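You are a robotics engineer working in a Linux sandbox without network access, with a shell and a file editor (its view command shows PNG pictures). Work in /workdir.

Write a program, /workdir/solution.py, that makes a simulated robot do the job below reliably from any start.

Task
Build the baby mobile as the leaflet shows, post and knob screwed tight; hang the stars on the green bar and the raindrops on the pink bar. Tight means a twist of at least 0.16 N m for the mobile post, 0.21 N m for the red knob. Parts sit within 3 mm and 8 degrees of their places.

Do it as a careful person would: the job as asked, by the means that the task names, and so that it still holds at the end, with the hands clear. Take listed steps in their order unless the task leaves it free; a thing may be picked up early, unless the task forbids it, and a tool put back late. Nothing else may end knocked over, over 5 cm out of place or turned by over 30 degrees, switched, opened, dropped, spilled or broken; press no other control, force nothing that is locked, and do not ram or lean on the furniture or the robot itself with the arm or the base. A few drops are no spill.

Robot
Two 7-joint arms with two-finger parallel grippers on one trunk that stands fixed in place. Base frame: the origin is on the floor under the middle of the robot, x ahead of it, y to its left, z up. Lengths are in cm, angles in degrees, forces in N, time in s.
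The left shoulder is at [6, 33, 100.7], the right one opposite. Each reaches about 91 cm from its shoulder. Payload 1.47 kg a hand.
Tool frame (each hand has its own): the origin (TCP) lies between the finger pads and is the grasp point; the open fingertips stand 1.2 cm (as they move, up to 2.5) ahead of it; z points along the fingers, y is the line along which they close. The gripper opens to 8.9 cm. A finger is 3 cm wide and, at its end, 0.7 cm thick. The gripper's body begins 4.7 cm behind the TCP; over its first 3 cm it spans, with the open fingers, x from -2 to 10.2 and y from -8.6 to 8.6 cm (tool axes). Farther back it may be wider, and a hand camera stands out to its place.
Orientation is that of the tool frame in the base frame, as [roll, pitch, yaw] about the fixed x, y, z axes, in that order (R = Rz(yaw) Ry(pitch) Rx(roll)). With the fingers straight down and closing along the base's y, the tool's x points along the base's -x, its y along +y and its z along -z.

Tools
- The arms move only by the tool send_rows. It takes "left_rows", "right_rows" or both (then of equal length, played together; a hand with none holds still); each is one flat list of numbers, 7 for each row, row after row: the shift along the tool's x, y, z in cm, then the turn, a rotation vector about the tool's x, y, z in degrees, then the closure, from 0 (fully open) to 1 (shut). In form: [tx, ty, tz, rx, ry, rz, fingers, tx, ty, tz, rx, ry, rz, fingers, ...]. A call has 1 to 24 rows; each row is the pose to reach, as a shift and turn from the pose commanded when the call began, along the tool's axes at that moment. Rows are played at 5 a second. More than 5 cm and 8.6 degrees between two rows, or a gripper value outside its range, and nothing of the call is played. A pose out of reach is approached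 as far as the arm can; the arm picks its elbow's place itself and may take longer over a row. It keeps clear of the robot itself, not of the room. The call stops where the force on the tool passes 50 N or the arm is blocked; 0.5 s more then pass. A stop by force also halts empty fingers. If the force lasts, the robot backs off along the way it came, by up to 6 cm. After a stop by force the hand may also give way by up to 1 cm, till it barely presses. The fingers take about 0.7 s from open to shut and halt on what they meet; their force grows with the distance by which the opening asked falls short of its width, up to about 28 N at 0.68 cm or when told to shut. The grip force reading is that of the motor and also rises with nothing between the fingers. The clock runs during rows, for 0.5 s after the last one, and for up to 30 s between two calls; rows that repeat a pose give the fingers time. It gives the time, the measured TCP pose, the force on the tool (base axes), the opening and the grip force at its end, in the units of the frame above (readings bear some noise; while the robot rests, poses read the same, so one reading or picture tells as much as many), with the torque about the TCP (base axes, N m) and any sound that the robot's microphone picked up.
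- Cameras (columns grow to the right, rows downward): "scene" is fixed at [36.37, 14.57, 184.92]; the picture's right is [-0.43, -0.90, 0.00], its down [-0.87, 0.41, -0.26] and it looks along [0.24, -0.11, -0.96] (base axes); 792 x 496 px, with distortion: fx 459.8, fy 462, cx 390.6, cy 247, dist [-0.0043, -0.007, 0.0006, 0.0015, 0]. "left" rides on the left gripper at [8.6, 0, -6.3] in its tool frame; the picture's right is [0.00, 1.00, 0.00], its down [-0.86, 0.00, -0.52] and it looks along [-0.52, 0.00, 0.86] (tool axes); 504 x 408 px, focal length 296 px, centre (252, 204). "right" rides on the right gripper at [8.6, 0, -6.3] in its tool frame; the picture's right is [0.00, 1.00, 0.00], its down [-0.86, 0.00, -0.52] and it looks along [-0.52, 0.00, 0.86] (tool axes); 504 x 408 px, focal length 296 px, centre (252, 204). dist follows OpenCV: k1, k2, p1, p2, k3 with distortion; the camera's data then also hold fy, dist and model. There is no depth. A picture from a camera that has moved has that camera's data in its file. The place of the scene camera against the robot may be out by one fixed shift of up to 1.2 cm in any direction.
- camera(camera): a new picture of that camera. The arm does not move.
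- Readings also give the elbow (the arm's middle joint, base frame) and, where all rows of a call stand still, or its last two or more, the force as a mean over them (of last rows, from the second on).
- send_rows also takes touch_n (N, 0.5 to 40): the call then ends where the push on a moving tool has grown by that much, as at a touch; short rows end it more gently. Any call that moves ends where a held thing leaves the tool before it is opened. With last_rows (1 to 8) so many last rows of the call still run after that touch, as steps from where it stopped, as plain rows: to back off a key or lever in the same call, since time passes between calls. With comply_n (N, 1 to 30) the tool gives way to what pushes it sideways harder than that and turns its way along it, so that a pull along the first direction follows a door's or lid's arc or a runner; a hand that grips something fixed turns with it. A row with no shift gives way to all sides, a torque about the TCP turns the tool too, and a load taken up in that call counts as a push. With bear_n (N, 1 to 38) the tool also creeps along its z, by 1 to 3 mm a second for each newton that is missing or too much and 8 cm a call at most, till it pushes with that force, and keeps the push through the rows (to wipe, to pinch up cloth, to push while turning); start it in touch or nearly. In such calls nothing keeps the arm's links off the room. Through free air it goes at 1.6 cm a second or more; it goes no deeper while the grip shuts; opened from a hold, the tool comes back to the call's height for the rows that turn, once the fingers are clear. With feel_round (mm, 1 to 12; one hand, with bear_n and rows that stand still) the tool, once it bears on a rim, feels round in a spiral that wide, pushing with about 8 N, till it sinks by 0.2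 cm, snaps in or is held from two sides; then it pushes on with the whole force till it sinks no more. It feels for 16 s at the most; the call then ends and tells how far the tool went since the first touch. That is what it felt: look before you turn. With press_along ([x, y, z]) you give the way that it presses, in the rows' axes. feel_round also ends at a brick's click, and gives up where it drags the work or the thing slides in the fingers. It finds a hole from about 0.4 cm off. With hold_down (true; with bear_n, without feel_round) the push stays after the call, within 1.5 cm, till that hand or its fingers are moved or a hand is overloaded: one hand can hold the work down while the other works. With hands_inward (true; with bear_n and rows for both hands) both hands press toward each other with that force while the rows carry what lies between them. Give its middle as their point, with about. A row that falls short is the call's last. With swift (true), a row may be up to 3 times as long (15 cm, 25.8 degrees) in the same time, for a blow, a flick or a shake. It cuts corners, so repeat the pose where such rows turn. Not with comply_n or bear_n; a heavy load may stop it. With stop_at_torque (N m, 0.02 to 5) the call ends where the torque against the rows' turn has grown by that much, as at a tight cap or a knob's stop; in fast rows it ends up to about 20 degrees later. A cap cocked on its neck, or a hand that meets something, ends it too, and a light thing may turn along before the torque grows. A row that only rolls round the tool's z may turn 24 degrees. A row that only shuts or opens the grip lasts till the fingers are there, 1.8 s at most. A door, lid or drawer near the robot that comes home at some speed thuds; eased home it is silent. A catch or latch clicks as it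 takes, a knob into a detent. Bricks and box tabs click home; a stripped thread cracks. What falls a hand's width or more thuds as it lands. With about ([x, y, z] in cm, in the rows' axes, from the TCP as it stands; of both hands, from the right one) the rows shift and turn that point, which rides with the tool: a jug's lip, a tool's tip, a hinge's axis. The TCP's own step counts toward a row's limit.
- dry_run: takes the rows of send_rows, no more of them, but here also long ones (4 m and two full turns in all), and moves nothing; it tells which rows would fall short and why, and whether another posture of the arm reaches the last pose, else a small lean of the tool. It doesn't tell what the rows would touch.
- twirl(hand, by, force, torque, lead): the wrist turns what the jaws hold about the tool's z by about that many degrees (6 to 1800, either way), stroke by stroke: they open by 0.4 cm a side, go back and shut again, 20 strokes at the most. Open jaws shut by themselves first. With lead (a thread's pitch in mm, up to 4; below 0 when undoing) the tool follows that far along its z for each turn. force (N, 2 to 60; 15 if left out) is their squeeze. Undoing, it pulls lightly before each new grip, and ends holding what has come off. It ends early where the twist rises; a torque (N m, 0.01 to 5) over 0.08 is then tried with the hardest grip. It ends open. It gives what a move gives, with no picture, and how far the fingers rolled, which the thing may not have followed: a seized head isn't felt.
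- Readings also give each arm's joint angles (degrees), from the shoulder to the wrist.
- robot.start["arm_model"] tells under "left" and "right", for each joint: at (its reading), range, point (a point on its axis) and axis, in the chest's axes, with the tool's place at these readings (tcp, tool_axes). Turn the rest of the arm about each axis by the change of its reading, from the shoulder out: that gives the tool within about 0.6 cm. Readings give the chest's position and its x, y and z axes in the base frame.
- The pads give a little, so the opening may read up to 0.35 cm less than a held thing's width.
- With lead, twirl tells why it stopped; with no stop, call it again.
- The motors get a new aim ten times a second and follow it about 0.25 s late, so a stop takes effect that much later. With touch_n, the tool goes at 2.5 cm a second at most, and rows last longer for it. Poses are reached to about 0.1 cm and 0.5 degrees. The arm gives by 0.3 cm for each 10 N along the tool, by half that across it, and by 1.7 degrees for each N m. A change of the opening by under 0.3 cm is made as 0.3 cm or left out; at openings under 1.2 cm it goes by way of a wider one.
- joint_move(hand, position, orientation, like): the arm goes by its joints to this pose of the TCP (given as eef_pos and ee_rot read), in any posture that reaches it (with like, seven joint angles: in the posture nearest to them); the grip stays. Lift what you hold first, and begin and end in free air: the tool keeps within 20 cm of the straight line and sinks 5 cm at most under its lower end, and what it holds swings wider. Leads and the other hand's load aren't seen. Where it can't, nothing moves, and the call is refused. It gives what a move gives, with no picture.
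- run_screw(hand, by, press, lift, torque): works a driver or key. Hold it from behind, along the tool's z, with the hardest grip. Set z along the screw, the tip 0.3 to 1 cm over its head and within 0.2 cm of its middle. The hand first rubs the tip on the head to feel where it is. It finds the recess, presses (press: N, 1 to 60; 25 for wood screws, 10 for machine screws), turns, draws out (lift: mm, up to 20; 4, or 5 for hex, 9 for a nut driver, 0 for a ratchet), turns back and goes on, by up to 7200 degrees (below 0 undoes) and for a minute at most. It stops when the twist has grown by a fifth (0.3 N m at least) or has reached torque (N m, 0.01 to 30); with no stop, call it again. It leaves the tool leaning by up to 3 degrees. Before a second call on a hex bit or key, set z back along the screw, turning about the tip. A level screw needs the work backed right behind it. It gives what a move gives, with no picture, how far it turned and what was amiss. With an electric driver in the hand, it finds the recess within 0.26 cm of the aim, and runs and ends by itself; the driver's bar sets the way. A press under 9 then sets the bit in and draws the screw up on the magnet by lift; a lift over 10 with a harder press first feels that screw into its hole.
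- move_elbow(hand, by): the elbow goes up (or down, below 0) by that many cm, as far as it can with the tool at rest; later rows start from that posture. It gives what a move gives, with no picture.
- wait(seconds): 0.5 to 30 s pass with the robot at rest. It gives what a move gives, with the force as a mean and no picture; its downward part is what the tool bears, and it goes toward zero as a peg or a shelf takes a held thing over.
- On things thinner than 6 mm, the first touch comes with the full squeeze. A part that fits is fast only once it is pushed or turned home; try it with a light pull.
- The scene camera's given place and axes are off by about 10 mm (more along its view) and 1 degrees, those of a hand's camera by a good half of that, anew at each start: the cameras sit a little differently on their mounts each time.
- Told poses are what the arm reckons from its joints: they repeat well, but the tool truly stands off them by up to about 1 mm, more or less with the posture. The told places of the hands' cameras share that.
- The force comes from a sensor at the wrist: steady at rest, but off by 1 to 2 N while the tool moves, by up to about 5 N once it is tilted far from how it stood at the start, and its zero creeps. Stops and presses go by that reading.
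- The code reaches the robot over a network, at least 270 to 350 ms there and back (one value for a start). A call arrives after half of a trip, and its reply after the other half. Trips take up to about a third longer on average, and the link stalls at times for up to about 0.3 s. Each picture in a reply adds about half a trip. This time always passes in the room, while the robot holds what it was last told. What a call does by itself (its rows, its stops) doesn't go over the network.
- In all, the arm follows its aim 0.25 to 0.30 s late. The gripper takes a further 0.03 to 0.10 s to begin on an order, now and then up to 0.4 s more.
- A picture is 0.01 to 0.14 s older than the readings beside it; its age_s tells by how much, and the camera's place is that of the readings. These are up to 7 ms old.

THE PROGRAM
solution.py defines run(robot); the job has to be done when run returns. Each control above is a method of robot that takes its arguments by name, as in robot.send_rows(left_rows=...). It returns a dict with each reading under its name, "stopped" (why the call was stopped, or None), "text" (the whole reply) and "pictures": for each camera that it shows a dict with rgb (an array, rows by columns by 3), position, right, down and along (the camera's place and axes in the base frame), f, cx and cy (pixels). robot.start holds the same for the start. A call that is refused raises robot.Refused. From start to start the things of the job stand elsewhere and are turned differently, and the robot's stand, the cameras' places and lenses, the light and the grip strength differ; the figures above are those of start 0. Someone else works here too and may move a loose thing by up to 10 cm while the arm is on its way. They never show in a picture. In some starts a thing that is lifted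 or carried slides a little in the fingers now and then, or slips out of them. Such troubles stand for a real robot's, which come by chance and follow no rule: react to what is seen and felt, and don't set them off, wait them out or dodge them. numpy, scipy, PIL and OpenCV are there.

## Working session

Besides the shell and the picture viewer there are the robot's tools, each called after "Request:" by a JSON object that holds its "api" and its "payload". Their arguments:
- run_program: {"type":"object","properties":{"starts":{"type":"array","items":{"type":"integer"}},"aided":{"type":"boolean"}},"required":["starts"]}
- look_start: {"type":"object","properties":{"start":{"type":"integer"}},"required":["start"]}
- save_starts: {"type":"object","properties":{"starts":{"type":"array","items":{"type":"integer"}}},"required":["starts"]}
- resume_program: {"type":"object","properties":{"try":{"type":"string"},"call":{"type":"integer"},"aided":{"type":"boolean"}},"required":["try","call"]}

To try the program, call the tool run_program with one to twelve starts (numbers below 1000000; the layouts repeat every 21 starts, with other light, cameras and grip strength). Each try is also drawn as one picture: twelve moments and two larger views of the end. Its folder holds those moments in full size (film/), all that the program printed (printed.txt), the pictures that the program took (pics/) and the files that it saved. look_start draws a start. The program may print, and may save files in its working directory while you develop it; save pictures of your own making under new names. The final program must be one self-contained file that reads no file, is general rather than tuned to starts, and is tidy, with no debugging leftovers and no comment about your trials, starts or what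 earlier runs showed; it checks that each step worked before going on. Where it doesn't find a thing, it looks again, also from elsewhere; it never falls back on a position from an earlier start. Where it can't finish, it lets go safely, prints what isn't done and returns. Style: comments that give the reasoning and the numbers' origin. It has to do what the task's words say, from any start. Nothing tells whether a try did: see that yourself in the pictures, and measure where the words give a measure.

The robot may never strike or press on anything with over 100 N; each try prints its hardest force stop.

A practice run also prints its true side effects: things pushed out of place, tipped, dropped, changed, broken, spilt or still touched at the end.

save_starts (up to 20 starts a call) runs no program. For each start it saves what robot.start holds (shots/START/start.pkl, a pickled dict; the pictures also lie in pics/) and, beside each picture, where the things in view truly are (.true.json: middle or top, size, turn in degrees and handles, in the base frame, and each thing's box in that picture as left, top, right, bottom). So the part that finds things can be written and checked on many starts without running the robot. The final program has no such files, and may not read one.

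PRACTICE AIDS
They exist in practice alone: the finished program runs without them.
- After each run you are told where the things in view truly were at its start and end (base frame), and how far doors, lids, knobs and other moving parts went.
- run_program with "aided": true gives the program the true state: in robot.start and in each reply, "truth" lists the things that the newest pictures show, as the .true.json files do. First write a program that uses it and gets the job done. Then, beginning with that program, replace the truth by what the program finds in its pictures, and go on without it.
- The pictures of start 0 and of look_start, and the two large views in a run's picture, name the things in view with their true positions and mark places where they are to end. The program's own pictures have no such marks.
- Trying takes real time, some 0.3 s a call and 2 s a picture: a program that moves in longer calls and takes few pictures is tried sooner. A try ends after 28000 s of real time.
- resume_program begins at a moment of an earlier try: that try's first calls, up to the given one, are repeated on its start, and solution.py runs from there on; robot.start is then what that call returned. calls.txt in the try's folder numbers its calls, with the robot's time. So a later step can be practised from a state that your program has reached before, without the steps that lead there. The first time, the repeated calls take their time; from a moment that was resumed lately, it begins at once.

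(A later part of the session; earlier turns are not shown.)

```bash
cd /workdir && cat m/2_vision.py
```

```text
# ---------------------------------------------------------------- pictures

# Hue (middle, half-width) and the saturation at which a colour starts and is sure, once the table
# has been balanced to grey. Pink is washed out to pale lilac where the light glances off it.
HUES = {'wood': (34, 13, 0.22, 0.38), 'yellow': (50, 9, 0.30, 0.50), 'green': (120, 30, 0.15, 0.35),
        'blue': (205, 20, 0.22, 0.42), 'pink': (325, 26, 0.08, 0.25), 'red': (2, 11, 0.35, 0.58)}


def tint(colour, rgb):
    """How much each pixel looks like that colour, from 0 to 1; the table is (1, 1, 1)."""
    hue, saturation, value = np.moveaxis(cv2.cvtColor(rgb, cv2.COLOR_RGB2HSV), -1, 0)
    if colour in HUES:
        middle, width, faint, sure = HUES[colour]
        return (ramp(np.abs(wrap(hue - middle)), width + 5, width - 3)
                * ramp(saturation, faint, sure) * ramp(value, 0.1, 0.25))
    if colour == 'ink':
        return ramp(saturation, 0.25, 0.45)
    if colour == 'black':
        return ramp(value, 0.7, 0.3)
    if colour == 'grey':
        return ramp(saturation, 0.2, 0.1) * ramp(value, 0.3, 0.5) * ramp(value, 1.45, 1.25)
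    # Upright paper catches less light than the white drum's top.
    return ramp(saturation, 0.3, 0.2) * ramp(value, 1.03, 1.2 if colour == 'paper' else 1.4)


def in_work_area(points, nearest=40, farthest=115, spread=72):
    """Whether points lie in the sector ahead of the robot where its table can be."""
    distance = norm(points[..., :2])
    return (distance > nearest) & (distance < farthest) & (np.abs(heading(points)) < spread)


class Camera:
    """A camera's pose in the frame that carries it: as told, and a correction that is fitted."""

    def __init__(self, picture, carrier=np.eye(4)):
        self.told = inverse(carrier) @ frame(picture['along'], picture['right'], picture['position'])
        self.error = np.eye(4)


class View:
    """One picture, with the pose of the tool that took it and that tool's fingers."""

    def __init__(self, picture, camera, tool=np.eye(4), fingers=()):
        self.camera, self.tool, self.fingers = camera, tool, list(fingers)
        self.matrix = np.array([[picture['f'], 0, picture['cx'] - 0.5],
                                [0, picture.get('fy', picture['f']), picture['cy'] - 0.5], [0, 0, 1]])
        self.rgb = picture['rgb'].astype(np.float32)
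        if 'dist' in picture:
            self.rgb = cv2.undistort(self.rgb, self.matrix, np.asarray(picture['dist']))
        self.size = np.array(self.rgb.shape[1::-1])
        self.rgb /= np.float32(self.table_colour())

    def without_fingers(self):
        view = copy.copy(self)
        view.fingers = []
        return view

    def table_colour(self):
        """The grey table shows this picture's colour cast and exposure."""
        pixels = np.mgrid[:self.size[0]:4, :self.size[1]:4].reshape(2, -1).T
        rays, eye = self.rays(pixels) @ self.pose[:3, :3].T, place(self.pose)
        spots = eye + rays * ((TABLE - eye[2]) / np.minimum(rays[:, 2:], -1e-3))
        on_table = in_work_area(spots, 58, 95, 55)
        colours = self.rgb[pixels[:, 1], pixels[:, 0]][on_table if on_table.mean() > 0.1 else ...]
        colours = np.vstack([colours[colours.min(1) > 45], (128, 128, 128)])
        hues, cast = colours / colours.mean(1, keepdims=True), np.ones(3)
        for spread in (0.25, 0.12, 0.06):
            distance = norm(hues - cast)
            grey = distance <= max(spread, distance.min())
            cast = np.median(hues[grey], 0)
        return cast * np.median(colours[grey].mean(1))

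    @property
    def pose(self):
        return self.tool @ self.camera.told @ self.camera.error

    def pixels(self, local):
        """Pixels of points in the camera's frame; those behind it land outside the picture."""
        scaled = local / np.maximum(local[..., 2:], 1e-3)
        return np.where(local[..., 2:] > 1, (scaled @ self.matrix.T)[..., :2], -1e4)

    def project(self, points):
        return self.pixels(carry(inverse(self.pose), points))

    def rays(self, pixels):
        """Rays in the camera's frame, each of depth 1."""
        return np.c_[pixels, np.ones(len(pixels))] @ inverse(self.matrix).T

    def inside(self, pixels, border=5):
        return ((pixels > border) & (pixels < self.size - 1 - border)).all(-1)

    def sample(self, layer, points):
        """A layer's values at the points' pixels; zero outside the picture."""
        column, row = np.moveaxis(np.clip(self.project(points) + 1.5, 0, self.size + 1).astype(int), -1, 0)
        return np.pad(layer, 1)[row, column]

    def uncovered(self, bodies):
        """1 for the pixels that show neither these bodies nor the fingers."""
        layer = np.ones(self.rgb.shape[:2], np.float32)
        for body in (*bodies, *self.fingers):
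            for piece in body.shape.pieces:
                local = carry(inverse(self.pose) @ body.seen_from(self), piece.corners)
                if local[:, 2].max() > 1.5:
                    pixels = self.pixels(np.maximum(local, (-np.inf, -np.inf, 1.5)))
                    cv2.fillConvexPoly(layer, cv2.convexHull(np.int32(pixels + 0.5)), 0)
        return layer

    def cast(self, pixels, bodies):
        """Depth and colour of the first piece along each pixel's ray."""
        rays = self.rays(pixels)
        depth, colour = np.full(len(rays), np.inf), np.full(len(rays), '', 'U8')
        for body in (*bodies, *self.fingers):
            to_body = inverse(body.seen_from(self)) @ self.pose
            eye, ways = place(to_body), rays @ to_body[:3, :3].T
            lines = unit(ways)

            def passing(solid):
                offset = solid.centre - eye
                return np.flatnonzero(offset @ offset - (lines @ offset) ** 2 < solid.radius ** 2)

            for piece in body.shape.pieces if len(passing(body.shape)) else ():
                near = passing(piece)
                slope = ways[near] @ piece.planes[:, :3].T + 1e-12
                reach = -(piece.planes[:, :3] @ eye + piece.planes[:, 3]) / slope
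                enter = np.where(slope < 0, reach, 0).max(1)
                hit = (enter < np.where(slope > 0, reach, np.inf).min(1)) & (enter < depth[near])
                depth[near[hit]], colour[near[hit]] = enter[hit], piece.colour
        return depth, colour


# ---------------------------------------------------------------- fitting outlines to edges

class Outline:
    """Points of a body's outline that a view should show, each with the colours on its two sides."""

    def __init__(self, view, body, others):
        self.view, self.body = view, body
        edges, colours = body.shape.edges, body.shape.edge_colours
        eye = np.r_[place(inverse(body.seen_from(view)) @ view.pose), 1]
        rim = ((edges[:, 9:13] @ eye > 0) != (edges[:, 13:17] @ eye > 0)) & (colours != 'mask')
        self.edges, inner = edges[rim], colours[rim]
        local, pixels, normals = self.projected()
        keep = np.flatnonzero(view.inside(pixels))
        keep = keep[thin(np.c_[pixels[keep], np.round(normals[keep]) * 2.5], 2.5)]
        depth, outer = view.cast(pixels[keep] + 1.5 * normals[keep], [body, *others])
        shown = (depth > local[keep, 2] - 0.3) & (outer != inner[keep]) & (outer != 'mask')
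        self.edges, self.inner, self.outer = self.edges[keep[shown]], inner[keep[shown]], outer[shown]

    def projected(self):
        """The points in the camera's frame, their pixels, and their outward normals in the picture."""
        pose = inverse(self.view.pose) @ self.body.seen_from(self.view)
        local = carry(pose, self.edges[:, :3])
        across = np.cross(local, self.edges[:, 3:6] @ pose[:3, :3].T)
        across *= np.sign(np.sum(across * (local - carry(pose, self.edges[:, 6:9])), 1))[:, None]
        return local, self.view.pixels(local), unit(across[:, :2])

    def search(self, reach):
        """Looks for each point's edge within reach (cm) along its normal.

        Returns the points, normals, offsets in pixels, and how convincing each edge is (0 to 1).
        """
        local, pixels, normals = self.projected()
        step = np.maximum(reach * self.view.matrix[0, 0] / np.maximum(local[:, 2], 1) / 12, 0.5)
        along = np.arange(-16, 17) * step[:, None]
        spots = (pixels[:, None] + along[..., None] * normals[:, None]).astype(np.float32)
        rgb = cv2.remap(self.view.rgb, spots[..., 0], spots[..., 1], cv2.INTER_LINEAR,
                        borderMode=cv2.BORDER_REPLICATE)
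        # Shading darkens a part's side and the table at its foot, so hue tells more than brightness.
        hues = 1.5 * rgb / (rgb.mean(-1, keepdims=True) + 0.5)
        signal = np.where(np.isin(self.inner, list(HUES))[:, None, None], hues, rgb)
        change = norm(signal[:, 5:-3] - signal[:, 3:-5])
        # The right edge has the part's colour on its inner side only; a hole, on its outer side.
        fits = np.full(change.shape, 0.7)
        for colour in {*self.inner, *self.outer} & {*HUES, 'white', 'paper', 'black'}:
            score = tint(colour, rgb)
            drop = score[:, :-8] - score[:, 8:]
            fits[self.inner == colour] = drop[self.inner == colour]
            mouth = (self.inner == 'hole') & (self.outer == colour)
            fits[mouth] = 0.5 - 0.5 * drop[mouth]
        merit = np.sqrt(change) * (np.maximum(fits, 0) + 0.15)
        best = (merit * (1 - 0.5 * np.linspace(-1, 1, 25) ** 2)).argmax(1)
        rows = np.arange(len(best))
        window = np.clip(best[:, None] + np.arange(-2, 3), 0, 24)
        weights = change[rows[:, None], window] ** 4 + 1e-12
        offset = ((weights * window).sum(1) / weights.sum(1) - 12) * step
        return local, normals, offset, ramp(merit[rows, best], 0.05, 0.25)


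class Fit(namedtuple('Fit', 'body good bad rough')):
    """A fitted body, and how many of its outline points do and do not lie on an edge.

    rough: the mean square of their distances from the edges, each cut off at 1.4 mm.
    """

    @property
    def support(self):
        return self.good / (self.good + self.bad + 5)

    @property
    def worth(self):
        """For comparing fits of one thing: few misses tell more than many hits."""
        return self.good ** 0.5 * self.support ** 3


# How far a pose may well be off: three shifts, and three turns about the body's middle.
FIXED = (1e-4,) * 6
LEVEL = (1, 1, 1e-4, 1e-4, 1e-4, 15)  # on the table, as it lay before
LYING = (1, 1, 0.1, 0.7, 0.7, 15)     # on the table
LEANING = (1.5, 1.5, 1, 12, 12, 15)   # on some other part
GRIPPED = (0.6, 0.1, 0.5, 2, 8, 2)    # between the pads, in the tool's axes
STANDING = (1, 1, 0.1, 0.3, 0.3, 10)  # the mobile
UPRIGHT = (1, 1, 0.3, 0.3, 0.3, 1)    # a screw on its stud


def fit(bodies, slacks, views, others=(), reaches=(1.2, 0.6, 0.3, 0.15), camera=None):
    """Moves the bodies' outlines onto the edges in the views, by robust least squares.

    Returns a Fit for each body and leaves the given ones as they are. A camera that is given
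    has its error fitted too.
    """
    first, bodies = bodies, [body.at(body.pose) for body in bodies]
    slack = np.r_[np.ravel(slacks), (0.6, 0.6, 0.6, 0.7, 0.7, 0.7) if camera else FIXED]
    for reach in reaches:
        outlines = [(k, Outline(view, body, [b for b in (*bodies, *others) if b is not body]))
                    for k, body in enumerate(bodies) for view in views]
        for _ in range(3):
            pairs = [(b.middle - a.middle, b.pose @ inverse(a.pose)) for a, b in zip(first, bodies)]
            error = camera.error if camera else np.eye(4)
            moved = np.concatenate([np.r_[offset, rotation_vector(turned)]
                                    for offset, turned in pairs + [(place(error), error)]])
            matrix, vector = np.diag(slack ** -2.0), -moved / slack ** 2
            good, bad, rough = np.zeros((3, len(bodies)))
            for k, outline in outlines:
                if not len(outline.edges):
                    continue
                view, body = outline.view, bodies[k]
                local, normals, offset, merit = outline.search(reach)
                scale = view.matrix[0, 0] / np.maximum(local[:, 2], 1)
                pull = np.c_[normals, -np.sum(normals * local[:, :2], 1) / local[:, 2]] * scale[:, None]
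                to_camera = inverse(view.pose) @ body.seen_from(view) @ inverse(body.pose)
                lever = local - carry(to_camera, body.middle[None])
                rows = np.zeros((len(local), len(slack)))
                rows[:, 6 * k:6 * k + 3] = pull @ to_camera[:3, :3]
                rows[:, 6 * k + 3:6 * k + 6] = np.radians(np.cross(lever, pull) @ to_camera[:3, :3])
                rows[:, -6:] = -np.c_[pull, np.radians(np.cross(local, pull))]
                # Neighbouring points share their errors, so each counts as if it were 2 px off.
                spread = 0.7 + 0.35 * reach * scale
                weight = merit / (1 + (offset / spread) ** 2) ** 2 / (1.3 + spread) ** 2
                matrix += rows.T @ (rows * weight[:, None])
                vector += rows.T @ (offset * weight)
                agree = merit * ramp(np.abs(offset) - 0.04 * scale, 2.0, 1.0)
                good[k] += agree.sum()
                bad[k] += (1 - agree).sum()
                rough[k] += np.minimum((offset / scale) ** 2, 0.02).sum()
            steps = np.linalg.solve(matrix, vector).reshape(-1, 6)
            for body, step in zip(bodies, steps):
                body.pose = shift(step[:3]) @ swing(body.pose, body.middle, step[3:])
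            if camera:
                camera.error = camera.error @ shift(steps[-1, :3]) @ turn(steps[-1, 3:])
    return [Fit(*values) for values in zip(bodies, good, bad, (rough + 0.02) / (good + bad + 1))]


def refit(body, views, others, reaches=(1.2, 0.6, 0.3, 0.15)):
    """Fits a loose body flat on the table, or on something else if the edges clearly say so."""
    flat = body.laid_flat()
    result, = fit([flat], [LYING], views, others, reaches)
    if result.support < 0.9 and abs(flat.middle[2] - body.middle[2]) > 0.2:
        raised, = fit([body], [LYING], views, others, reaches)
        result = raised if raised.worth > 1.1 * result.worth else result
    if result.support < 0.9 and len(views) > 1:
        leaning, = fit([body], [LEANING], views, others, (2.0, *reaches))
        if leaning.worth > 1.25 * result.worth and leaning.support > 0.7 and leaning.body.height > -0.25:
            return leaning
    return result


def hole_shown(view, poses):
    """For poses of the knob: above 0 if the view shows its hole there, below 0 if it fails to.

    The hole is 70 to 90 % darker than the face round it; shading alone makes 20 % at the most.
    """
    ring = SPINS[::3, :3, 0]
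    points = carry(poses, np.vstack([0.25 * ring, 0.85 * ring]) - 1.4 * Z)
    facing = np.sum(unit(place(poses) - place(view.pose)) * poses[:, :3, 2], 1)
    red = view.sample(view.rgb[..., 0], points)
    dark = 1 - red[:, :8].min(1) / (np.median(red[:, 8:], 1) + 1e-3)
    in_sight = view.sample(tint('red', view.rgb), points[:, 8:]).mean(1) ** 2
    return ramp(facing, 0.2, 0.5) * in_sight * (dark - 0.35)


def way_up(result, before, views, others):
    """Settles on which side a fitted knob lies, given its pose before; other Fits pass as they are.

    It is nearly a ball. So its hole narrows the choice, and then the least rough outline wins.
    """
    if result is None or result.body.shape is not KNOB:
        return result
    knob, axis = result.body, Z if before is None else before[:3, 2]
    poses = np.vstack([(SPINS if abs(rest[2, 2]) < 0.9 else SAME) @ rest for rest in KNOB.rests])
    poses = shift(knob.middle * (X + Y) + (TABLE + knob.height * (knob.height > 1)) * Z) @ poses
    shown = sum(hole_shown(view, poses) for view in views)
    # The outlines differ by 1 mm, which is under a pixel from more than 30 cm away.
    near = [view for view in views if norm(place(view.pose) - knob.middle) < 30]
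    fits = [fit([knob.at(pose)], [(1, 1, 0.3, 0.7, 0.7, 15)], near or views, others, (0.4, 0.2))[0]
            for pose in poses[shown > shown.max() - 0.1]]
    habit = 0.8 if near else 0.1
    best = min(fits, key=lambda each: each.rough * (habit if each.body.pose[:3, 2] @ axis > 0.94 else 1))
    return refit(best.body, views, others, (0.3, 0.15))


# ---------------------------------------------------------------- finding things

def probes(shape, rest):
    """Points on the top of a resting shape, and points on the table around it."""
    skin = carry(rest, np.vstack([0.85 * p.skin + 0.15 * p.centre for p in shape.pieces
                                  if p.colour == shape.colour]))
    inner = skin[skin[:, 2] > 0.3 * skin[:, 2].max()]
    footprint = carry(rest, shape.skin) * (X + Y)
    cell = max(0.7, shape.radius / 8)
    around = grid(shape.radius + 2 * cell, 0.4)
    outer = around[np.abs(cKDTree(footprint).query(around)[0] - 1.3 * cell) < 0.2]
    return inner[thin(inner, cell)], outer[thin(outer, 1.5 * cell)] + 0.5 * Z


def guesses(view, shape, others, spots):
    """(score, pose) for ways the shape may lie on the spots: its colour on it, grey round it."""
    shown = view.uncovered(others)
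    own, grey = tint(shape.colour, view.rgb) * shown, tint('grey', view.rgb) * shown
    if shape.colour == 'wood':  # the parts are brighter than the table, the furniture's legs darker
        own *= ramp(view.rgb.max(-1), 0.2, 1.0)
    spots = spots[thin(spots, max(0.6, shape.radius / 12))]
    found = []
    for rest in shape.rests:
        inner, outer = probes(shape, rest)
        cross = carry(rest, shape.centre[None]) + 0.9 * np.array([X, Y, -X, -Y, 0 * Z])
        ring = carry(SPINS, np.array([(shape.radius + 1.5) * X]))[:, 0]
        near = spots[view.sample(own, spots[:, None] + cross).max(1) > 0.3]
        near = near[view.sample(grey, near[:, None] + ring).mean(1) > 0.12]
        upright = len(shape.twins) > 2 and abs(rest[2, 2]) > 0.9
        yaws = turns(Z, [0] if upright else np.arange(0, 360, np.clip(100 / shape.radius, 6, 30)))
        scores = np.array([
            view.sample(1.5 * own - 0.5 * shown, near[:, None] + carry(yaw, inner)).mean(1)
            + view.sample(0.5 * grey - own, near[:, None] + carry(yaw, outer)).mean(1) for yaw in yaws])
        for _ in range(3 if len(near) else 0):
            j, i = np.unravel_index(scores.argmax(), scores.shape)
            found.append((scores[j, i], shift(near[i]) @ yaws[j] @ rest))
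            scores[np.ix_(yaws[:, 0, :2] @ yaws[j, 0, :2] > 0, norm(near - near[i]) < shape.radius)] = -1
    return found


def leaflet_guesses(view, shape, others, spots):
    """Its paper is as pale as the robot's arms, so the leaflet is known by its printed pictures."""
    def on_sheet(*rows):  # (height, places across), read off a picture of it
        return np.array([(x, (z - 0.3) * LEAN, z) for z, xs in rows for x in xs])

    printed = on_sheet((19, (-17, -13)), (12.6, (-15, -5, 5, 15)), (9.7, (-15, -5, 5, 15)),
                       (6.3, (-10,)), (4.2, (9, 11)), (2.3, (-10,)))
    blank = on_sheet((2, (-19, -15, -4, 0, 4, 16, 19)), (5.5, (-19, -15, -4, 16, 19)))
    paper, grey = tint('paper', view.rgb) * view.uncovered(others), tint('grey', view.rgb)
    ink = cv2.dilate(tint('ink', view.rgb), np.ones((5, 5), np.uint8))
    spots = spots[thin(spots, 1.0)]
    spots = spots[view.sample(paper, spots + 3 * Z) > 0.2]
    if not len(spots):
        return []
    poses = (shift(spots)[:, None] @ turns(Z, range(-160, -10, 3))).reshape(-1, 4, 4)
    scores = (view.sample(ink, carry(poses, printed)).mean(1)
              * view.sample(paper * (1 - ink), carry(poses, blank)).mean(1)
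              * view.sample(grey, carry(poses, np.outer(range(-18, 19, 6), X) - 2 * Y)).mean(1))
    return [(scores.max() ** (1 / 3), poses[scores.argmax()])]


def locate(body, views, others, spots):
    """The best Fit of the body on any of the spots, or None if it is not in the views."""
    guess = leaflet_guesses if body.shape is LEAFLET else guesses
    found = [each for view in views for each in guess(view, body.shape, others, spots)]
    found.sort(key=lambda each: -each[0])
    best, most, rests = None, 0, []
    reaches = (max(1.2, body.shape.radius / 8), 1.0, 0.5, 0.15)
    for score, pose in found:
        rests.append(body.shape.rest_of(pose))
        if score > max(0.3, 0.6 * found[0][0]) and rests.count(rests[-1]) <= 4:
            result = refit(body.at(pose), views, others, reaches)
            # Some rests differ only in a hole or notch; the usual one wins unless the edges object.
            worth = result.worth * score ** 0.5 * (1 if rests[-1] else 1.1)
            known = any(b.shape is body.shape and norm(b.middle - result.body.middle) < 2 for b in others)
            if result.support > 0.45 and worth > most and not known:
                best, most = result, worth
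    return way_up(best, body.pose, views, others)


def table_sides(view, points):
    """Half-planes (a, b, c), with a x + b y + c < 0 on the table that the points rest on.

    Its top measures 130 x 72 cm. Each pair of sides is tried at every place round the points, and
    only what lies between all the well-marked pairs counts as table.
    """
    rgb = cv2.GaussianBlur(view.rgb, (0, 0), 0.8)

    def pairs(normal, width):
        along, across = points @ normal, points @ np.cross(Z, normal)
        offsets = np.arange(along.max() - width, along.min(), 0.4)
        line = np.outer(np.linspace(across.min(), across.max(), 60), np.cross(Z, normal)) + TABLE * Z
        marks = np.zeros(len(offsets))
        for side, outward in ((offsets, -0.8), (offsets + width, 0.8)) if len(offsets) else ():
            inner, outer, deep = (np.dstack([view.sample(rgb[..., c], line + np.outer(side + step, normal)[:, None])
                                             for c in range(3)]) for step in (-outward, outward, -4 * outward))
            step = norm(inner - outer) - norm(inner - deep)  # the table itself is plain
            marks += (ramp(step, 0.02, 0.2) * tint('grey', inner) * outer.any(-1)).mean(1)
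        return [(mark, [np.r_[-normal[:2], offset], np.r_[normal[:2], -offset - width]])
                for mark, offset in zip(marks, offsets)]

    def well_marked(found):
        best = max(mark for mark, _ in found)
        return np.vstack([sides for mark, sides in found if mark >= 0.9 * best - 0.08])

    long_sides = well_marked([pair for yaw in range(-60, 61) for pair in pairs(toward(yaw), 72)])
    return np.vstack([long_sides, well_marked(pairs(toward(heading(long_sides[1::2].mean(0)) + 90), 130))])
```

```bash
cd /workdir && cat m/3_arm.py
```

```text
# ---------------------------------------------------------------- arm kinematics

APART = 19  # the robot lets a wrist come about 18 cm near the other arm's column


class Chain:
    """One arm's joints, in degrees, from the model that the robot gives at the start."""

    def __init__(self, start, side):
        model = start['arm_model'][side]
        chest, tool = shift(start['chest position']), shift(model['tcp'])
        chest[:3, :3] = np.transpose(start['chest axes'])
        tool[:3, :3] = np.transpose(model['tool_axes'])
        self.tool = chest @ frame(tool[:3, 2], tool[:3, 0], place(tool))
        self.at, self.range = np.array(model['at']), np.array(model['range'])
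        self.points = carry(chest, np.array(model['point']))
        self.axes = unit(np.array(model['axis']) @ chest[:3, :3].T)
        # With all joints at zero the arm stands straight up in the x-z plane.
        upright, points, axes = (part[0] for part in self.forward(np.zeros((1, 7))))
        self.shoulder = points[0]
        self.neighbour = carry(chest, np.array(model['point']) * (1, -1, 1))[0]  # the other shoulder
        self.signs = np.sign(axes @ (Y + Z))
        links = np.diff(points[[0, 3, 4]], axis=0)
        self.lengths, self.slants = norm(links), np.arctan2(links[:, 0], links[:, 2])
        self.wrist_side, _, self.wrist_back = np.abs(place(upright) - points[4])

    def forward(self, joints):
        """Tool poses, joint points and joint axes for a stack of joint angles."""
        steps = turn(((joints - self.at)[..., None] * self.axes).reshape(-1, 3)).reshape(-1, 7, 4, 4)
        steps[..., :3, 3] = self.points - np.einsum('njab,jb->nja', steps[..., :3, :3], self.points)
        for j in range(1, 7):
            steps[:, j] = steps[:, j - 1] @ steps[:, j]
        points = np.einsum('njab,jb->nja', steps[..., :3, :3], self.points) + place(steps)
        return steps[:, 6] @ self.tool, points, np.einsum('njab,jb->nja', steps[..., :3, :3], self.axes)

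    def solve(self, poses):
        """Elbow-up joint angles for a stack of tool poses, and their strain (inf: out of reach)."""
        up, down = self.branch(poses, 1), self.branch(poses, -1)
        better = down[1] < up[1]
        return np.where(better[:, None], down[0], up[0]), np.where(better, down[1], up[1])

    def branch(self, poses, bend):
        """The wrist sits to the forearm's side of the tool's axis, so the two are found in turns."""
        along, (upper, fore) = poses[:, :3, 2], self.lengths
        back = place(poses) - self.wrist_back * along - self.shoulder
        forearm = unit(back) - 0.4 * Z
        for _ in range(6):
            side = -bend * unit(forearm - along * np.sum(forearm * along, 1, keepdims=True))
            wrist = back + self.wrist_side * side
            out, span = unit(wrist * (X + Y)), norm(wrist)
            elbow = np.arccos(np.clip((span ** 2 - upper ** 2 - fore ** 2) / (2 * upper * fore), -1, 1))
            lean = (np.arctan2(norm(wrist[:, :2]), wrist[:, 2])
                    - np.arctan2(fore * np.sin(elbow), upper + fore * np.cos(elbow)))
            dip = (lean + elbow - self.slants[1])[:, None]
            before, forearm = forearm, out * np.sin(dip) + Z * np.cos(dip)
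        hinge = np.cross(along, side)

        def roll(a, b, axis):
            return np.arctan2(np.sum(np.cross(a, b) * axis, 1), np.sum(a * b, 1))

        joints = np.degrees(np.column_stack([
            np.arctan2(out[:, 1], out[:, 0]), lean - self.slants[0], 0 * lean,
            elbow + self.slants[0] - self.slants[1], roll(np.cross(Z, out), hinge, forearm),
            roll(forearm, along, hinge), roll(-side, poses[:, :3, 0], along)])) * self.signs
        room = np.minimum(joints - self.range[:, 0], self.range[:, 1] - joints).min(1)
        elbow, wrist_turn, wrist_bend = np.degrees(elbow), np.abs(joints[:, 4]), np.abs(joints[:, 5])
        apart = level_distance(wrist + self.shoulder, self.neighbour) - APART
        reached = ((elbow > 12) & (room > 12) & (wrist_turn < 135) & (apart > 3)
                   & (norm(forearm - before) < 0.02))
        # A straight elbow or wrist leaves the arm no way to make small corrections.
        strain = (2 * ramp(elbow, 40, 10) ** 2 + ramp(room, 40, 10) + ramp(wrist_bend, 35, 10)
                  + (wrist_turn / 110) ** 2 + (joints[:, 6] / 220) ** 2 + 0.5 * (bend < 0)
                  + ramp(apart, 12, 3))
        return joints, np.where(reached, strain, np.inf)

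    def follow(self, poses, joints):
        """The joint angles by which the robot will track these rows, or None if it cannot.

        Like its controller, this takes the least joint motion from each row to the next.
        """
        path = []
        for pose in poses:
            before = joints
            for _ in range(8):
                now, points, axes = (part[0] for part in self.forward(joints[None]))
                error = np.r_[(place(pose) - place(now)) / 30,
                              np.radians(rotation_vector(pose @ inverse(now)))]
                if norm(error) < 2e-3:
                    break
                jacobian = np.vstack([np.cross(axes, place(now) - points).T / 30, axes.T])
                joints = joints + np.degrees(
                    jacobian.T @ np.linalg.solve(jacobian @ jacobian.T + 1e-3 * np.eye(6), error))
            room = np.minimum(joints - self.range[:, 0], self.range[:, 1] - joints).min()
            if norm(error) > 4e-3 or room < 2 or np.abs(joints - before).max() > 25:
                return None
            path.append(joints)

    def links(self, joints):
        """Balls along the forearm and wrist, for a stack of joint angles."""
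        points = self.forward(joints)[1]
        share = np.linspace(0, 1, 5)[:, None]
        return points[:, 3, None] * (1 - share) + points[:, 4, None] * share, np.full(5, 6.0)


def straight(start, goal, step=3.0, step_angle=7.0):
    """Rows along a straight line, with no more than these steps between them."""
    offset, vector = place(goal) - place(start), rotation_vector(goal @ inverse(start))
    count = int(max(norm(offset) / step, norm(vector) / step_angle)) + 1
    share = np.arange(1, count + 1)[:, None] / count
    poses = turn(share * vector) @ start
    poses[:, :3, 3] = place(start) + share * offset
    return poses


class Room:
    """What must not be touched: the table's plane and the skins of the given bodies."""

    FAR = 4.0  # larger gaps are all as good

    def __init__(self, bodies):
        points = [carry(b.pose, b.shape.skin) for b in bodies] + [np.zeros((1, 3))]
        self.tree = cKDTree(np.vstack(points))

    def gap(self, centres, radii, table=True):
        """For each set of balls, its least distance from anything."""
        distance = self.tree.query(centres, distance_upper_bound=np.max(radii) + self.FAR)[0]
        if table:
            distance = np.minimum(distance, centres[..., 2] - TABLE)
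        return np.minimum((distance - radii).min(-1), self.FAR)

    def hand_gap(self, poses, gap, table=True):
        balls = hand_balls(gap)
        return self.gap(carry(poses, balls[:, :3]), balls[:, 3], table)

    def body_gap(self, poses, shape, table=True):
        return self.gap(carry(poses, shape.skin[thin(shape.skin, 0.9)]), 0, table)


# ---------------------------------------------------------------- moving an arm

SPARE = 1.3  # how much wider than a part the fingers open


class Arm:
    """Moves one arm and keeps its latest readings."""

    def __init__(self, robot, side):
        self.robot, self.side = robot, side
        self.chain = Chain(robot.start, side)
        self.outward = np.sign(self.chain.shoulder[1])
        self.closure, self.held, self.parked = 0.0, None, False
        self.gripped = self.first_seen = None  # the held part's pose at first: as aimed, as fitted
        self.missed = []  # poses that it did not get to
        self.random = np.random.default_rng(0)
        self.read(robot.start)
        self.camera = Camera(robot.start['pictures'][side], self.pose)

    def read(self, reply):
        def reading(name):
            return np.array(reply[f'{self.side}_{name}'], float)

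        self.pose = shift(reading('eef_pos'))
        self.pose[:3, :3] = Rotation.from_euler('xyz', reading('ee_rot'), degrees=True).as_matrix()
        self.joints, self.gap = reading('joint angles'), float(reading('finger_gap'))
        self.force, self.torque = reading('contact_force'), reading('torque')

    def rest(self):
        self.read(self.robot.wait(seconds=0.5))

    def look(self):
        """A View from the hand, taken at rest so that picture and reading agree."""
        self.rest()
        picture = self.robot.camera(camera=self.side)['pictures'][self.side]
        fingers = [Body('finger', shape, shift((0, side * self.gap / 2, fingertip(self.gap))), self)
                   for shape, side in zip(FINGERS, (-1, 1))]
        return View(picture, self.camera, self.pose, fingers)

    def send(self, poses, **options):
        """Plays the poses as rows; tells why it stopped, if it did.

        Rows count from the measured pose, so each call also makes up for the last one's error.
        """
        for first in range(0, len(poses), 24):
            if first and not alike(self.pose, poses[first], 5, 8.6):  # the most that a row may step
                return 'it fell short'
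            steps = inverse(self.pose) @ np.array(poses[first:first + 24])
            rows = np.c_[place(steps), rotation_vector(steps), np.full(len(steps), self.closure)]
            reply = self.robot.send_rows(**{self.side + '_rows': rows.ravel().tolist()}, **options)
            self.read(reply)
            if self.held and self.gap < 0.3:
                lost = self.unload()
                lost.sure = False
                raise Trouble(f'the {lost.name} slipped out of the fingers')
            if reply['stopped']:
                return reply['stopped']
        return None

    def play(self, poses):
        self.parked = False
        stopped = self.send(poses)
        if stopped or norm(place(self.pose) - place(poses[-1])) > 1.0:
            self.missed.append(poses[-1])
            raise Trouble(f'the {self.side} arm did not arrive: {stopped or "out of reach"}')

    def line(self, goal, step=3.0, step_angle=7.0):
        self.play(straight(self.pose, goal, step, step_angle))

    def settle(self, goal):
        """Goes to a near pose as exactly as the readings can tell."""
        for _ in range(3):
            self.line(goal, 1.5, 5)
            if alike(goal, self.pose, 0.035, 0.16):
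                break

    def feel(self, goal, step=0.2, force=3.0):
        """Goes slowly toward the goal; True if it touched something on the way."""
        return bool(self.send(straight(self.pose, goal, step, 2), touch_n=force))

    def approach(self, goal):
        """Brings the empty fingers to a part, ready to stop should they meet something."""
        if not self.feel(goal, 0.4, 5):
            self.settle(goal)
        elif norm(place(goal) - place(self.pose)) > 0.4:
            self.missed.append(goal)
            raise Trouble(f'the {self.side} fingers met something')

    def fingers(self, gap):
        closure = float(np.clip(1 - gap / OPEN, 0, 1))
        if abs(closure - self.closure) > 0.01:
            self.closure = closure
            self.send([self.pose])

    def grip(self, width):
        """Shuts the fingers; True if they stop at that width. The pads give by up to 0.35 cm."""
        self.fingers(0)
        return -0.5 < self.gap - width < 0.3

    def let_go(self, back):
        """Opens a little and draws the fingers back along their length."""
        if self.closure == 1:
            self.fingers(self.gap + SPARE)
        self.line(self.pose @ shift(-back * Z), 1.5)

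    def unload(self):
        """Books the held body as lying where it is now."""
        body, self.held = self.held, None
        body.pose, body.holder = self.pose @ body.pose, None
        return body

    def upright(self, point, roll):
        """The tool pointing down at the point, rolled clockwise from the middle of the last joint."""
        pose = frame(-Z, point - self.chain.shoulder, point)
        return pose @ turn((roll + self.outward * self.chain.solve(pose[None])[0][0, 6]) * Z)

    def roll_to(self, goal, angle):
        """Rolls the empty hand by that angle about its own axis, and ends at the goal."""
        self.play(goal @ turns(Z, np.linspace(-angle, 0, int(abs(angle) / 20) + 2)))
        self.settle(goal)

    def leeway(self, room, poses):
        """The least distance of the hand and its load from anything, for each pose."""
        gaps = room.hand_gap(poses, self.gap)
        return np.minimum(gaps, room.body_gap(poses @ self.held.pose, self.held.shape)) if self.held else gaps

    def clearance(self, room, poses, joints):
        """The same, with the forearm and the robot's own columns taken into account."""
        links, radii = self.chain.links(joints)
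        # The arm's own column stands under its shoulder; the hand is about 12 cm in radius.
        return np.min([self.leeway(room, poses), room.gap(links, radii),
                       level_distance(links, self.chain.neighbour).min(1) - APART,
                       level_distance(place(poses), self.chain.shoulder) - 22], 0)

    def rows_along(self, corners):
        """Evenly spaced rows, and their joint angles, along a polyline of joint angles."""
        joints = np.vstack([np.linspace(a, b, int(np.abs(b - a).max() / 2) + 2)
                            for a, b in zip(corners, corners[1:])])
        poses = self.chain.forward(joints)[0]
        steps = inverse(poses[:-1]) @ poses[1:]
        size = np.maximum(norm(place(steps)) / (3.0 if self.held else 4.0),
                          norm(rotation_vector(steps)) / 7.5)
        length = np.r_[0, np.cumsum(size)]
        marks = np.linspace(0, length[-1], int(length[-1]) + 2)
        joints = np.column_stack([np.interp(marks, length, column) for column in joints.T])
        return self.chain.forward(joints)[0], joints

    def doorways(self, pose, joints, count):
        """Joint angles at the pose or, ever more often, at a pose 10 cm back from it or over it."""
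        ways = (Z, -pose[:3, 2], unit((self.chain.shoulder - place(pose)) * (X + Y)))
        paths = (self.chain.follow(straight(pose, shift(10 * way) @ pose), joints) for way in ways)
        ends = np.array([joints] + [path[-1] for path in paths if path is not None])
        far = self.random.random(count) < np.linspace(-0.2, 2, count)
        return ends[far * self.random.integers(len(ends), size=count), None]

    def detours(self, goal, end, hazard, count=600):
        """Polylines of joint angles to the goal, over random corners; the cheapest first.

        hazard(points) is the price of carrying the load over those points.
        """
        first, last = self.doorways(self.pose, self.joints, count), self.doorways(goal, end, count)
        share = self.random.choice((0, 0.15, 0.35), (count, 2, 1)) * [[1], [-1]] + [[0], [1]]
        detour = self.random.normal((0, -14, 0, 6, 0, 0, 0), (14, 14, 0, 18, 0, 10, 0), (count, 2, 7))
        detour[..., 5] -= detour[..., 1] + detour[..., 3]  # the wrist keeps the tool's pitch
        detour *= (2.5 * np.linspace(0, 1, count) ** 1.3)[:, None, None]
        middle = np.clip(first + share * (last - first) + detour, *(self.chain.range + (8, -8)).T)
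        corners = np.concatenate([0 * first + self.joints, first, middle, last, 0 * last + end], 1)
        halves = corners.repeat(2, 1)
        halves = (halves[:, 1:] + halves[:, :-1]) / 2
        points = place(self.chain.forward(halves.reshape(-1, 7))[0]).reshape(count, -1, 3)
        price = norm(np.diff(points, axis=1)).sum(1) + 0.1 * norm(np.diff(corners, axis=1)).sum(1)
        if self.held:
            price += hazard(points).sum(1)
        return corners[np.argsort(price)]

    def route(self, goal, room, hazard):
        """Rows to the goal that keep clear of the room, or None."""
        (end,), (strain,) = self.chain.solve(goal[None])
        if strain == np.inf:
            return None
        at_ends = self.clearance(room, np.array([self.pose, goal]), np.array([self.joints, end]))
        for margin in (2.5, 1.8, 1.2, 1.2):  # the arm cuts corners by about 1 cm
            for way in self.detours(goal, end, hazard):
                poses, joints = self.rows_along(way)
                poses[-1] = goal
                gone = np.r_[0, np.cumsum(norm(np.diff(place(poses), axis=0)))]
                need = np.minimum(margin, np.minimum(at_ends[0] + gone / 8,
                                                     at_ends[1] + (gone[-1] - gone) / 8) - 0.25)
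                if (self.clearance(room, poses, joints) < need).any():
                    continue
                between = np.vstack([straight(a, b, 1.0) for a, b in zip(poses, poses[1:])])
                if self.leeway(room, between).min() < min(0.8, at_ends.min() - 0.25):
                    continue  # a thin peg fits between two rows
                joints = self.chain.follow(poses, self.joints)
                if joints is not None and room.gap(*self.chain.links(joints)).min() > 0.5:
                    return poses[1:]
        return None

    def strain(self, poses):
        """The price of each pose for this arm; poses like one that it has missed cost more."""
        strain = self.chain.solve(poses)[1]
        for missed in self.missed:
            parallel = norm((poses - missed)[:, :3, :3]).max(1) < 0.4
            strain += 3 * (parallel & (norm(place(poses) - place(missed)) < 12))
        return strain

    def park(self):
        """Also takes the elbow-up posture that all plans assume; rows slowly drift away from it."""
        joints = self.chain.solve(self.parking[None])[0][0]
        if np.abs(joints - self.joints).max() > 8:
            angles = Rotation.from_matrix(self.parking[:3, :3]).as_euler('xyz', degrees=True)
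            self.read(self.robot.joint_move(hand=self.side, position=place(self.parking).tolist(),
                                            orientation=angles.tolist(), like=joints.tolist()))
        self.parked = True

    @property
    def parking(self):
        """Beside the work, high over the table, the camera facing away from the robot."""
        return frame(-Z, X + 0.8 * self.outward * Y, self.chain.shoulder + (27, 23 * self.outward, 3))
```

```bash
cd /workdir && cat m/4_bench.py
```

```text
# ---------------------------------------------------------------- knowing where things are

SPOTS = grid(115, 0.6)[in_work_area(grid(115, 0.6))] + TABLE * Z
CLOSE = 0.55  # the share of an outline that has to lie on edges for a fit to be believed


class Bench:
    """The two arms, and what is known about the things on the table."""

    def __init__(self, robot):
        self.robot = robot
        self.arms = [Arm(robot, 'left'), Arm(robot, 'right')]
        self.scene_camera = Camera(robot.start['pictures']['scene'])
        self.leaflet, self.mobile = Body('leaflet', LEAFLET), Body('foot', FOOT)
        self.post, self.drum, self.knob = Body('post', POST), Body('drum', DRUM), Body('knob', KNOB)
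        self.green, self.pink = Body('green bar', GREEN), Body('pink bar', PINK)
        # Large things come first, so that small ones are not sought in their colours.
        self.bodies = [self.leaflet, self.mobile, self.green, self.pink, self.post,
                       Body('star', STAR), Body('star', STAR), Body('raindrop', RAINDROP),
                       Body('raindrop', RAINDROP), self.knob, self.drum]
        self.table = None
        self.hung = {}  # ornament: seat

    def others(self, *bodies):
        return [b for b in self.bodies if b.pose is not None and not b.holder and b not in bodies]

    def hiding(self, body):
        """All that may hide the body from a hand's camera."""
        return self.others(body) + [a.held for a in self.arms if a.held and a.held is not body]

    def free_seats(self, shape):
        return [seat for seat in PLACES[shape] if not any(np.allclose(seat, s) for s in self.hung.values())]

    def off_table(self, points):
        """How far points are outside the part of the table that is known to be there."""
        return (points[..., :2] @ self.table[:, :2].T + self.table[:, 2]).max(-1)

    def hazard(self, points):
        """A price for having a part over these points: what falls off the table is lost for good."""
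        return np.maximum(self.off_table(points) + 8, 0)

    def nearest_arm(self, point):
        return min(self.arms, key=lambda arm: level_distance(arm.chain.shoulder, point))

    # ------------------------------------------------------------ going places

    def go(self, arm, goal):
        """Moves an arm clear of everything, once the other one is out of its way."""
        for other in self.arms:
            if other is not arm:
                self.park(other)
        self.travel(arm, goal)

    def travel(self, arm, goal):
        rows = arm.route(goal, Room(self.others()), self.hazard)
        if rows is None:
            arm.missed.append(goal)
            raise Trouble(f'the {arm.side} arm has no free way')
        arm.play(rows)
        if abs(arm.joints[2]) > 25:  # the elbow has swung out on the way
            arm.read(self.robot.move_elbow(hand=arm.side, by=15))

    def park(self, arm):
        if not arm.parked:
            self.travel(arm, arm.parking)
            arm.park()

    # ------------------------------------------------------------ looking

    def scene(self):
        return View(self.robot.camera(camera='scene')['pictures']['scene'], self.scene_camera)

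    def sought(self, body, views, others, near=None, reach=15):
        """The best Fit of the body near a point or anywhere, or None."""
        spots = SPOTS if near is None else SPOTS[level_distance(SPOTS, near) < reach]
        if body is not self.mobile:
            if self.mobile.pose is not None:  # it may have fallen on the foot
                spots = spots + np.outer(level_distance(spots, place(self.mobile.pose)) < 6.5, 2.4 * Z)
            return locate(body, views, others, spots)
        foot = locate(Body('foot', FOOT), views, others, spots)
        if body.shape is FOOT:
            return foot
        # The bars may hide the foot, so the mobile is also tried where it stood.
        return max((self.turned(shift(place(each.pose) - place(body.pose)) @ body.pose, views, others)
                    for each in [body] + ([foot.body] if foot else [])), key=lambda each: each.worth)

    def turned(self, pose, views, others):
        """The best Fit of the mobile at this place, whichever way its bars point by now."""
        yaws = [0] if self.green in self.bodies else range(-90, 90, 15)
        fits = [fit([self.mobile.at(each)], [STANDING], views, others, (2, 1, 0.5, 0.15))[0]
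                for each in pose @ turns(Z, yaws)]
        # Where the bars do not show, all headings fit alike, and the given one is kept.
        return max(zip(fits, yaws), key=lambda each: each[0].worth * (1 if each[1] else 1.1))[0]

    def believe(self, body, result, sure=True):
        """Takes over a fitted pose: for sure if the edges support it, else only as a hint."""
        if result is None or sure and result.support < CLOSE:
            return False
        body.pose, body.sure = result.body.pose, sure
        if body is self.mobile:
            body.pose = frame(Z, body.pose[:3, 0], place(body.pose) * (X + Y) + TABLE * Z)
        return True

    def survey(self):
        """Finds everything, and learns how the three cameras really sit."""
        for arm in self.arms:
            arm.park()
            arm.fingers(OPEN)
        scene = self.scene()
        for body in self.bodies:
            self.believe(body, self.sought(body, [scene], self.others(body)), sure=False)
        views = [view for arm in self.arms for view in self.calibrate(arm)]
        for body in self.bodies[1:]:
            near = None if body.pose is None else body.middle
            nearest = views if near is None else sorted(
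                views, key=lambda view: level_distance(place(view.tool), near))[:4]
            seen = [b for b in self.others(body) if b.sure or b is self.leaflet]
            self.believe(body, self.sought(body, nearest, seen, near, 7))
        seen = [body for body in self.bodies if body.sure]
        if len(seen) < 5:
            raise Trouble('too few parts are in sight')
        fit(seen, [FIXED] * len(seen), [scene], (), (4, 3, 2, 1.2, 0.6, 0.3), self.scene_camera)
        if not any(self.believe(self.leaflet, self.sought(self.leaflet, each, seen), sure=False)
                   for each in ([scene], views)):
            raise Trouble('the leaflet is not in sight')
        base = carry(self.leaflet.pose, np.array([(x, y, 0) for x in (-19, 19) for y in (2, 17)]))
        self.table = table_sides(scene, np.vstack([base, *(body.middle for body in seen)]))

    def find_rest(self):
        """Seeks afresh what the hands have not seen yet; its first sighting may have been wrong."""
        rest = [body for body in self.bodies[1:] if not body.sure]
        for body in rest:
            body.pose = None
        for body in rest:
            self.find(body)

    def calibrate(self, arm):
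        """Four views from one spot, a quarter roll apart.

        The camera's error turns with the hand while the parts stay put, so the fit can tell the
        two apart. The fingers, whose place is known, tie the camera to the tool.
        """
        middles = np.array([b.middle for b in self.others(self.leaflet)] + [65 * X])
        out = middles[np.argsort(level_distance(middles, arm.chain.shoulder))[:5]].mean(0)
        out = (out - arm.chain.shoulder) * (X + Y)
        spot = arm.chain.shoulder * (X + Y) + unit(out) * min(norm(out), 56) + (TABLE + 24) * Z
        self.go(arm, arm.upright(spot, -135))
        views = [arm.look()]
        for _ in range(3):
            arm.roll_to(arm.pose @ turn(90 * Z), 90)
            views.append(arm.look())
        fingers, bare = views[0].fingers, [view.without_fingers() for view in views]
        fit(fingers, [FIXED] * 2, bare, (), (1.6, 1.2, 0.6, 0.3, 0.15), arm.camera)
        seen = []
        for body in self.others(self.leaflet):
            result = self.sought(body, views, seen + [b for b in self.others() if b is self.leaflet],
                                 body.middle, 7)
            seen += [result.body] if result else []
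        slacks = [LEANING if body.shape is POST else LYING for body in seen]
        fit(seen + fingers, slacks + [FIXED] * 2, bare, camera=arm.camera)
        return views

    def refresh(self, view, *apart):
        """Checks that the things in view are where they were; someone may have moved one."""
        for body in self.others(*apart):
            if not view.inside(view.project(body.middle[None]))[0]:
                continue
            result, = fit([body], [LEVEL], [view], self.hiding(body), (0.6, 0.3, 0.15))
            if result.support > CLOSE or result.bad < 40 or body is self.leaflet:
                continue
            if not self.believe(body, self.sought(body, [view], self.hiding(body), body.middle)):
                self.believe(body, self.sought(body, [self.scene()], self.others(body), body.middle),
                             sure=False)

    def sight(self, body, views):
        """Measures a loose body in close views; it is sought round its place if it is not there."""
        result = way_up(refit(body, views, self.hiding(body)), body.pose, views, self.hiding(body))
        if result.support < 0.8:  # it may even have moved between the views
            again = self.sought(body, views[-1:], self.hiding(body), body.middle)
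            if again and again.support > result.support + 0.1:
                result = again
        if not self.believe(body, result):
            body.sure = False
            raise Trouble(f'the {body.name} is not where it was')

    def inspect(self, point):
        """Views of the point from two sides, by the nearer hand unless its load is in the way."""
        first, second = sorted(self.arms, key=lambda arm: (bool(arm.held), arm is not self.nearest_arm(point)))
        return self.look_at(first, point) or self.look_at(second, point)

    def look_at(self, arm, point):
        out = unit((point - arm.chain.shoulder) * (X + Y))
        ways = np.vstack([frame(out * np.sin(tilt) - Z * np.cos(tilt), out) @ turns(Z, range(0, 360, 30))
                          for tilt in np.radians((0, 20, 40))])
        rays = carry(ways @ arm.camera.told, np.outer((28, 36, 48), Z))
        poses = (shift(point - rays) @ ways[:, None]).reshape(-1, 4, 4)
        lines = point - place(poses @ arm.camera.told)
        # While the place of the post or of the mobile is in doubt, the hand stays above their height.
        lowest = TABLE + (12 if self.post.sure and self.mobile.sure else 31)
        free = (Room(self.others()).hand_gap(poses, arm.gap) > 3) & (place(poses)[:, 2] > lowest)
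        prices = np.where(free, arm.strain(poses) + norm(lines) / 15, np.inf)
        views = []
        for _ in range(2):
            best = prices.argmin()
            if prices[best] < np.inf:
                self.go(arm, poses[best])
                views.append(arm.look())
                prices += 3 * ramp(angle_between(lines, lines[best]), 45, 0)
        return views

    def find(self, body):
        """Looks from the scene camera, where the body was last, then all over the table."""
        for arm in self.arms:
            self.park(arm)
        hint = self.sought(body, [self.scene()], self.others(body))
        points = [b.middle for b in (hint and hint.body, body) if b and b.pose is not None]
        self.believe(body, hint, sure=False)
        points += [spot for spot in grid(100, 25) + TABLE * Z if self.off_table(spot) < 12]
        for point in points:
            views = self.inspect(point * (X + Y) + (TABLE + (body is self.mobile) * body.shape.centre[2]) * Z)
            results = [self.sought(body, views, self.hiding(body))] if views else []
            if views and body is not self.mobile and level_distance(point, place(self.mobile.pose)) < 25:
                results += self.perched(body, views)
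            # Chance matches with other things' edges are worth about 1.5, true ones 4 and more.
            results = [result for result in results if result and result.worth > 2.5]
            if self.believe(body, max(results, key=lambda result: result.worth, default=None)):
                return
        raise Trouble(f'the {body.name} is nowhere to be seen')

    def perched(self, body, views):
        """Fits of the body on the mobile, where it may have landed on or over its place."""
        yaws = range(-90, 90, 15) if body in (self.green, self.pink) else [0]
        return [fit([body.at(self.mobile.pose @ shift(height * Z) @ seat @ yaw)], [LEANING], views,
                    self.others(body))[0]
                for seat in self.free_seats(body.shape) for height in (0, 1.2) for yaw in turns(Z, yaws)]
```

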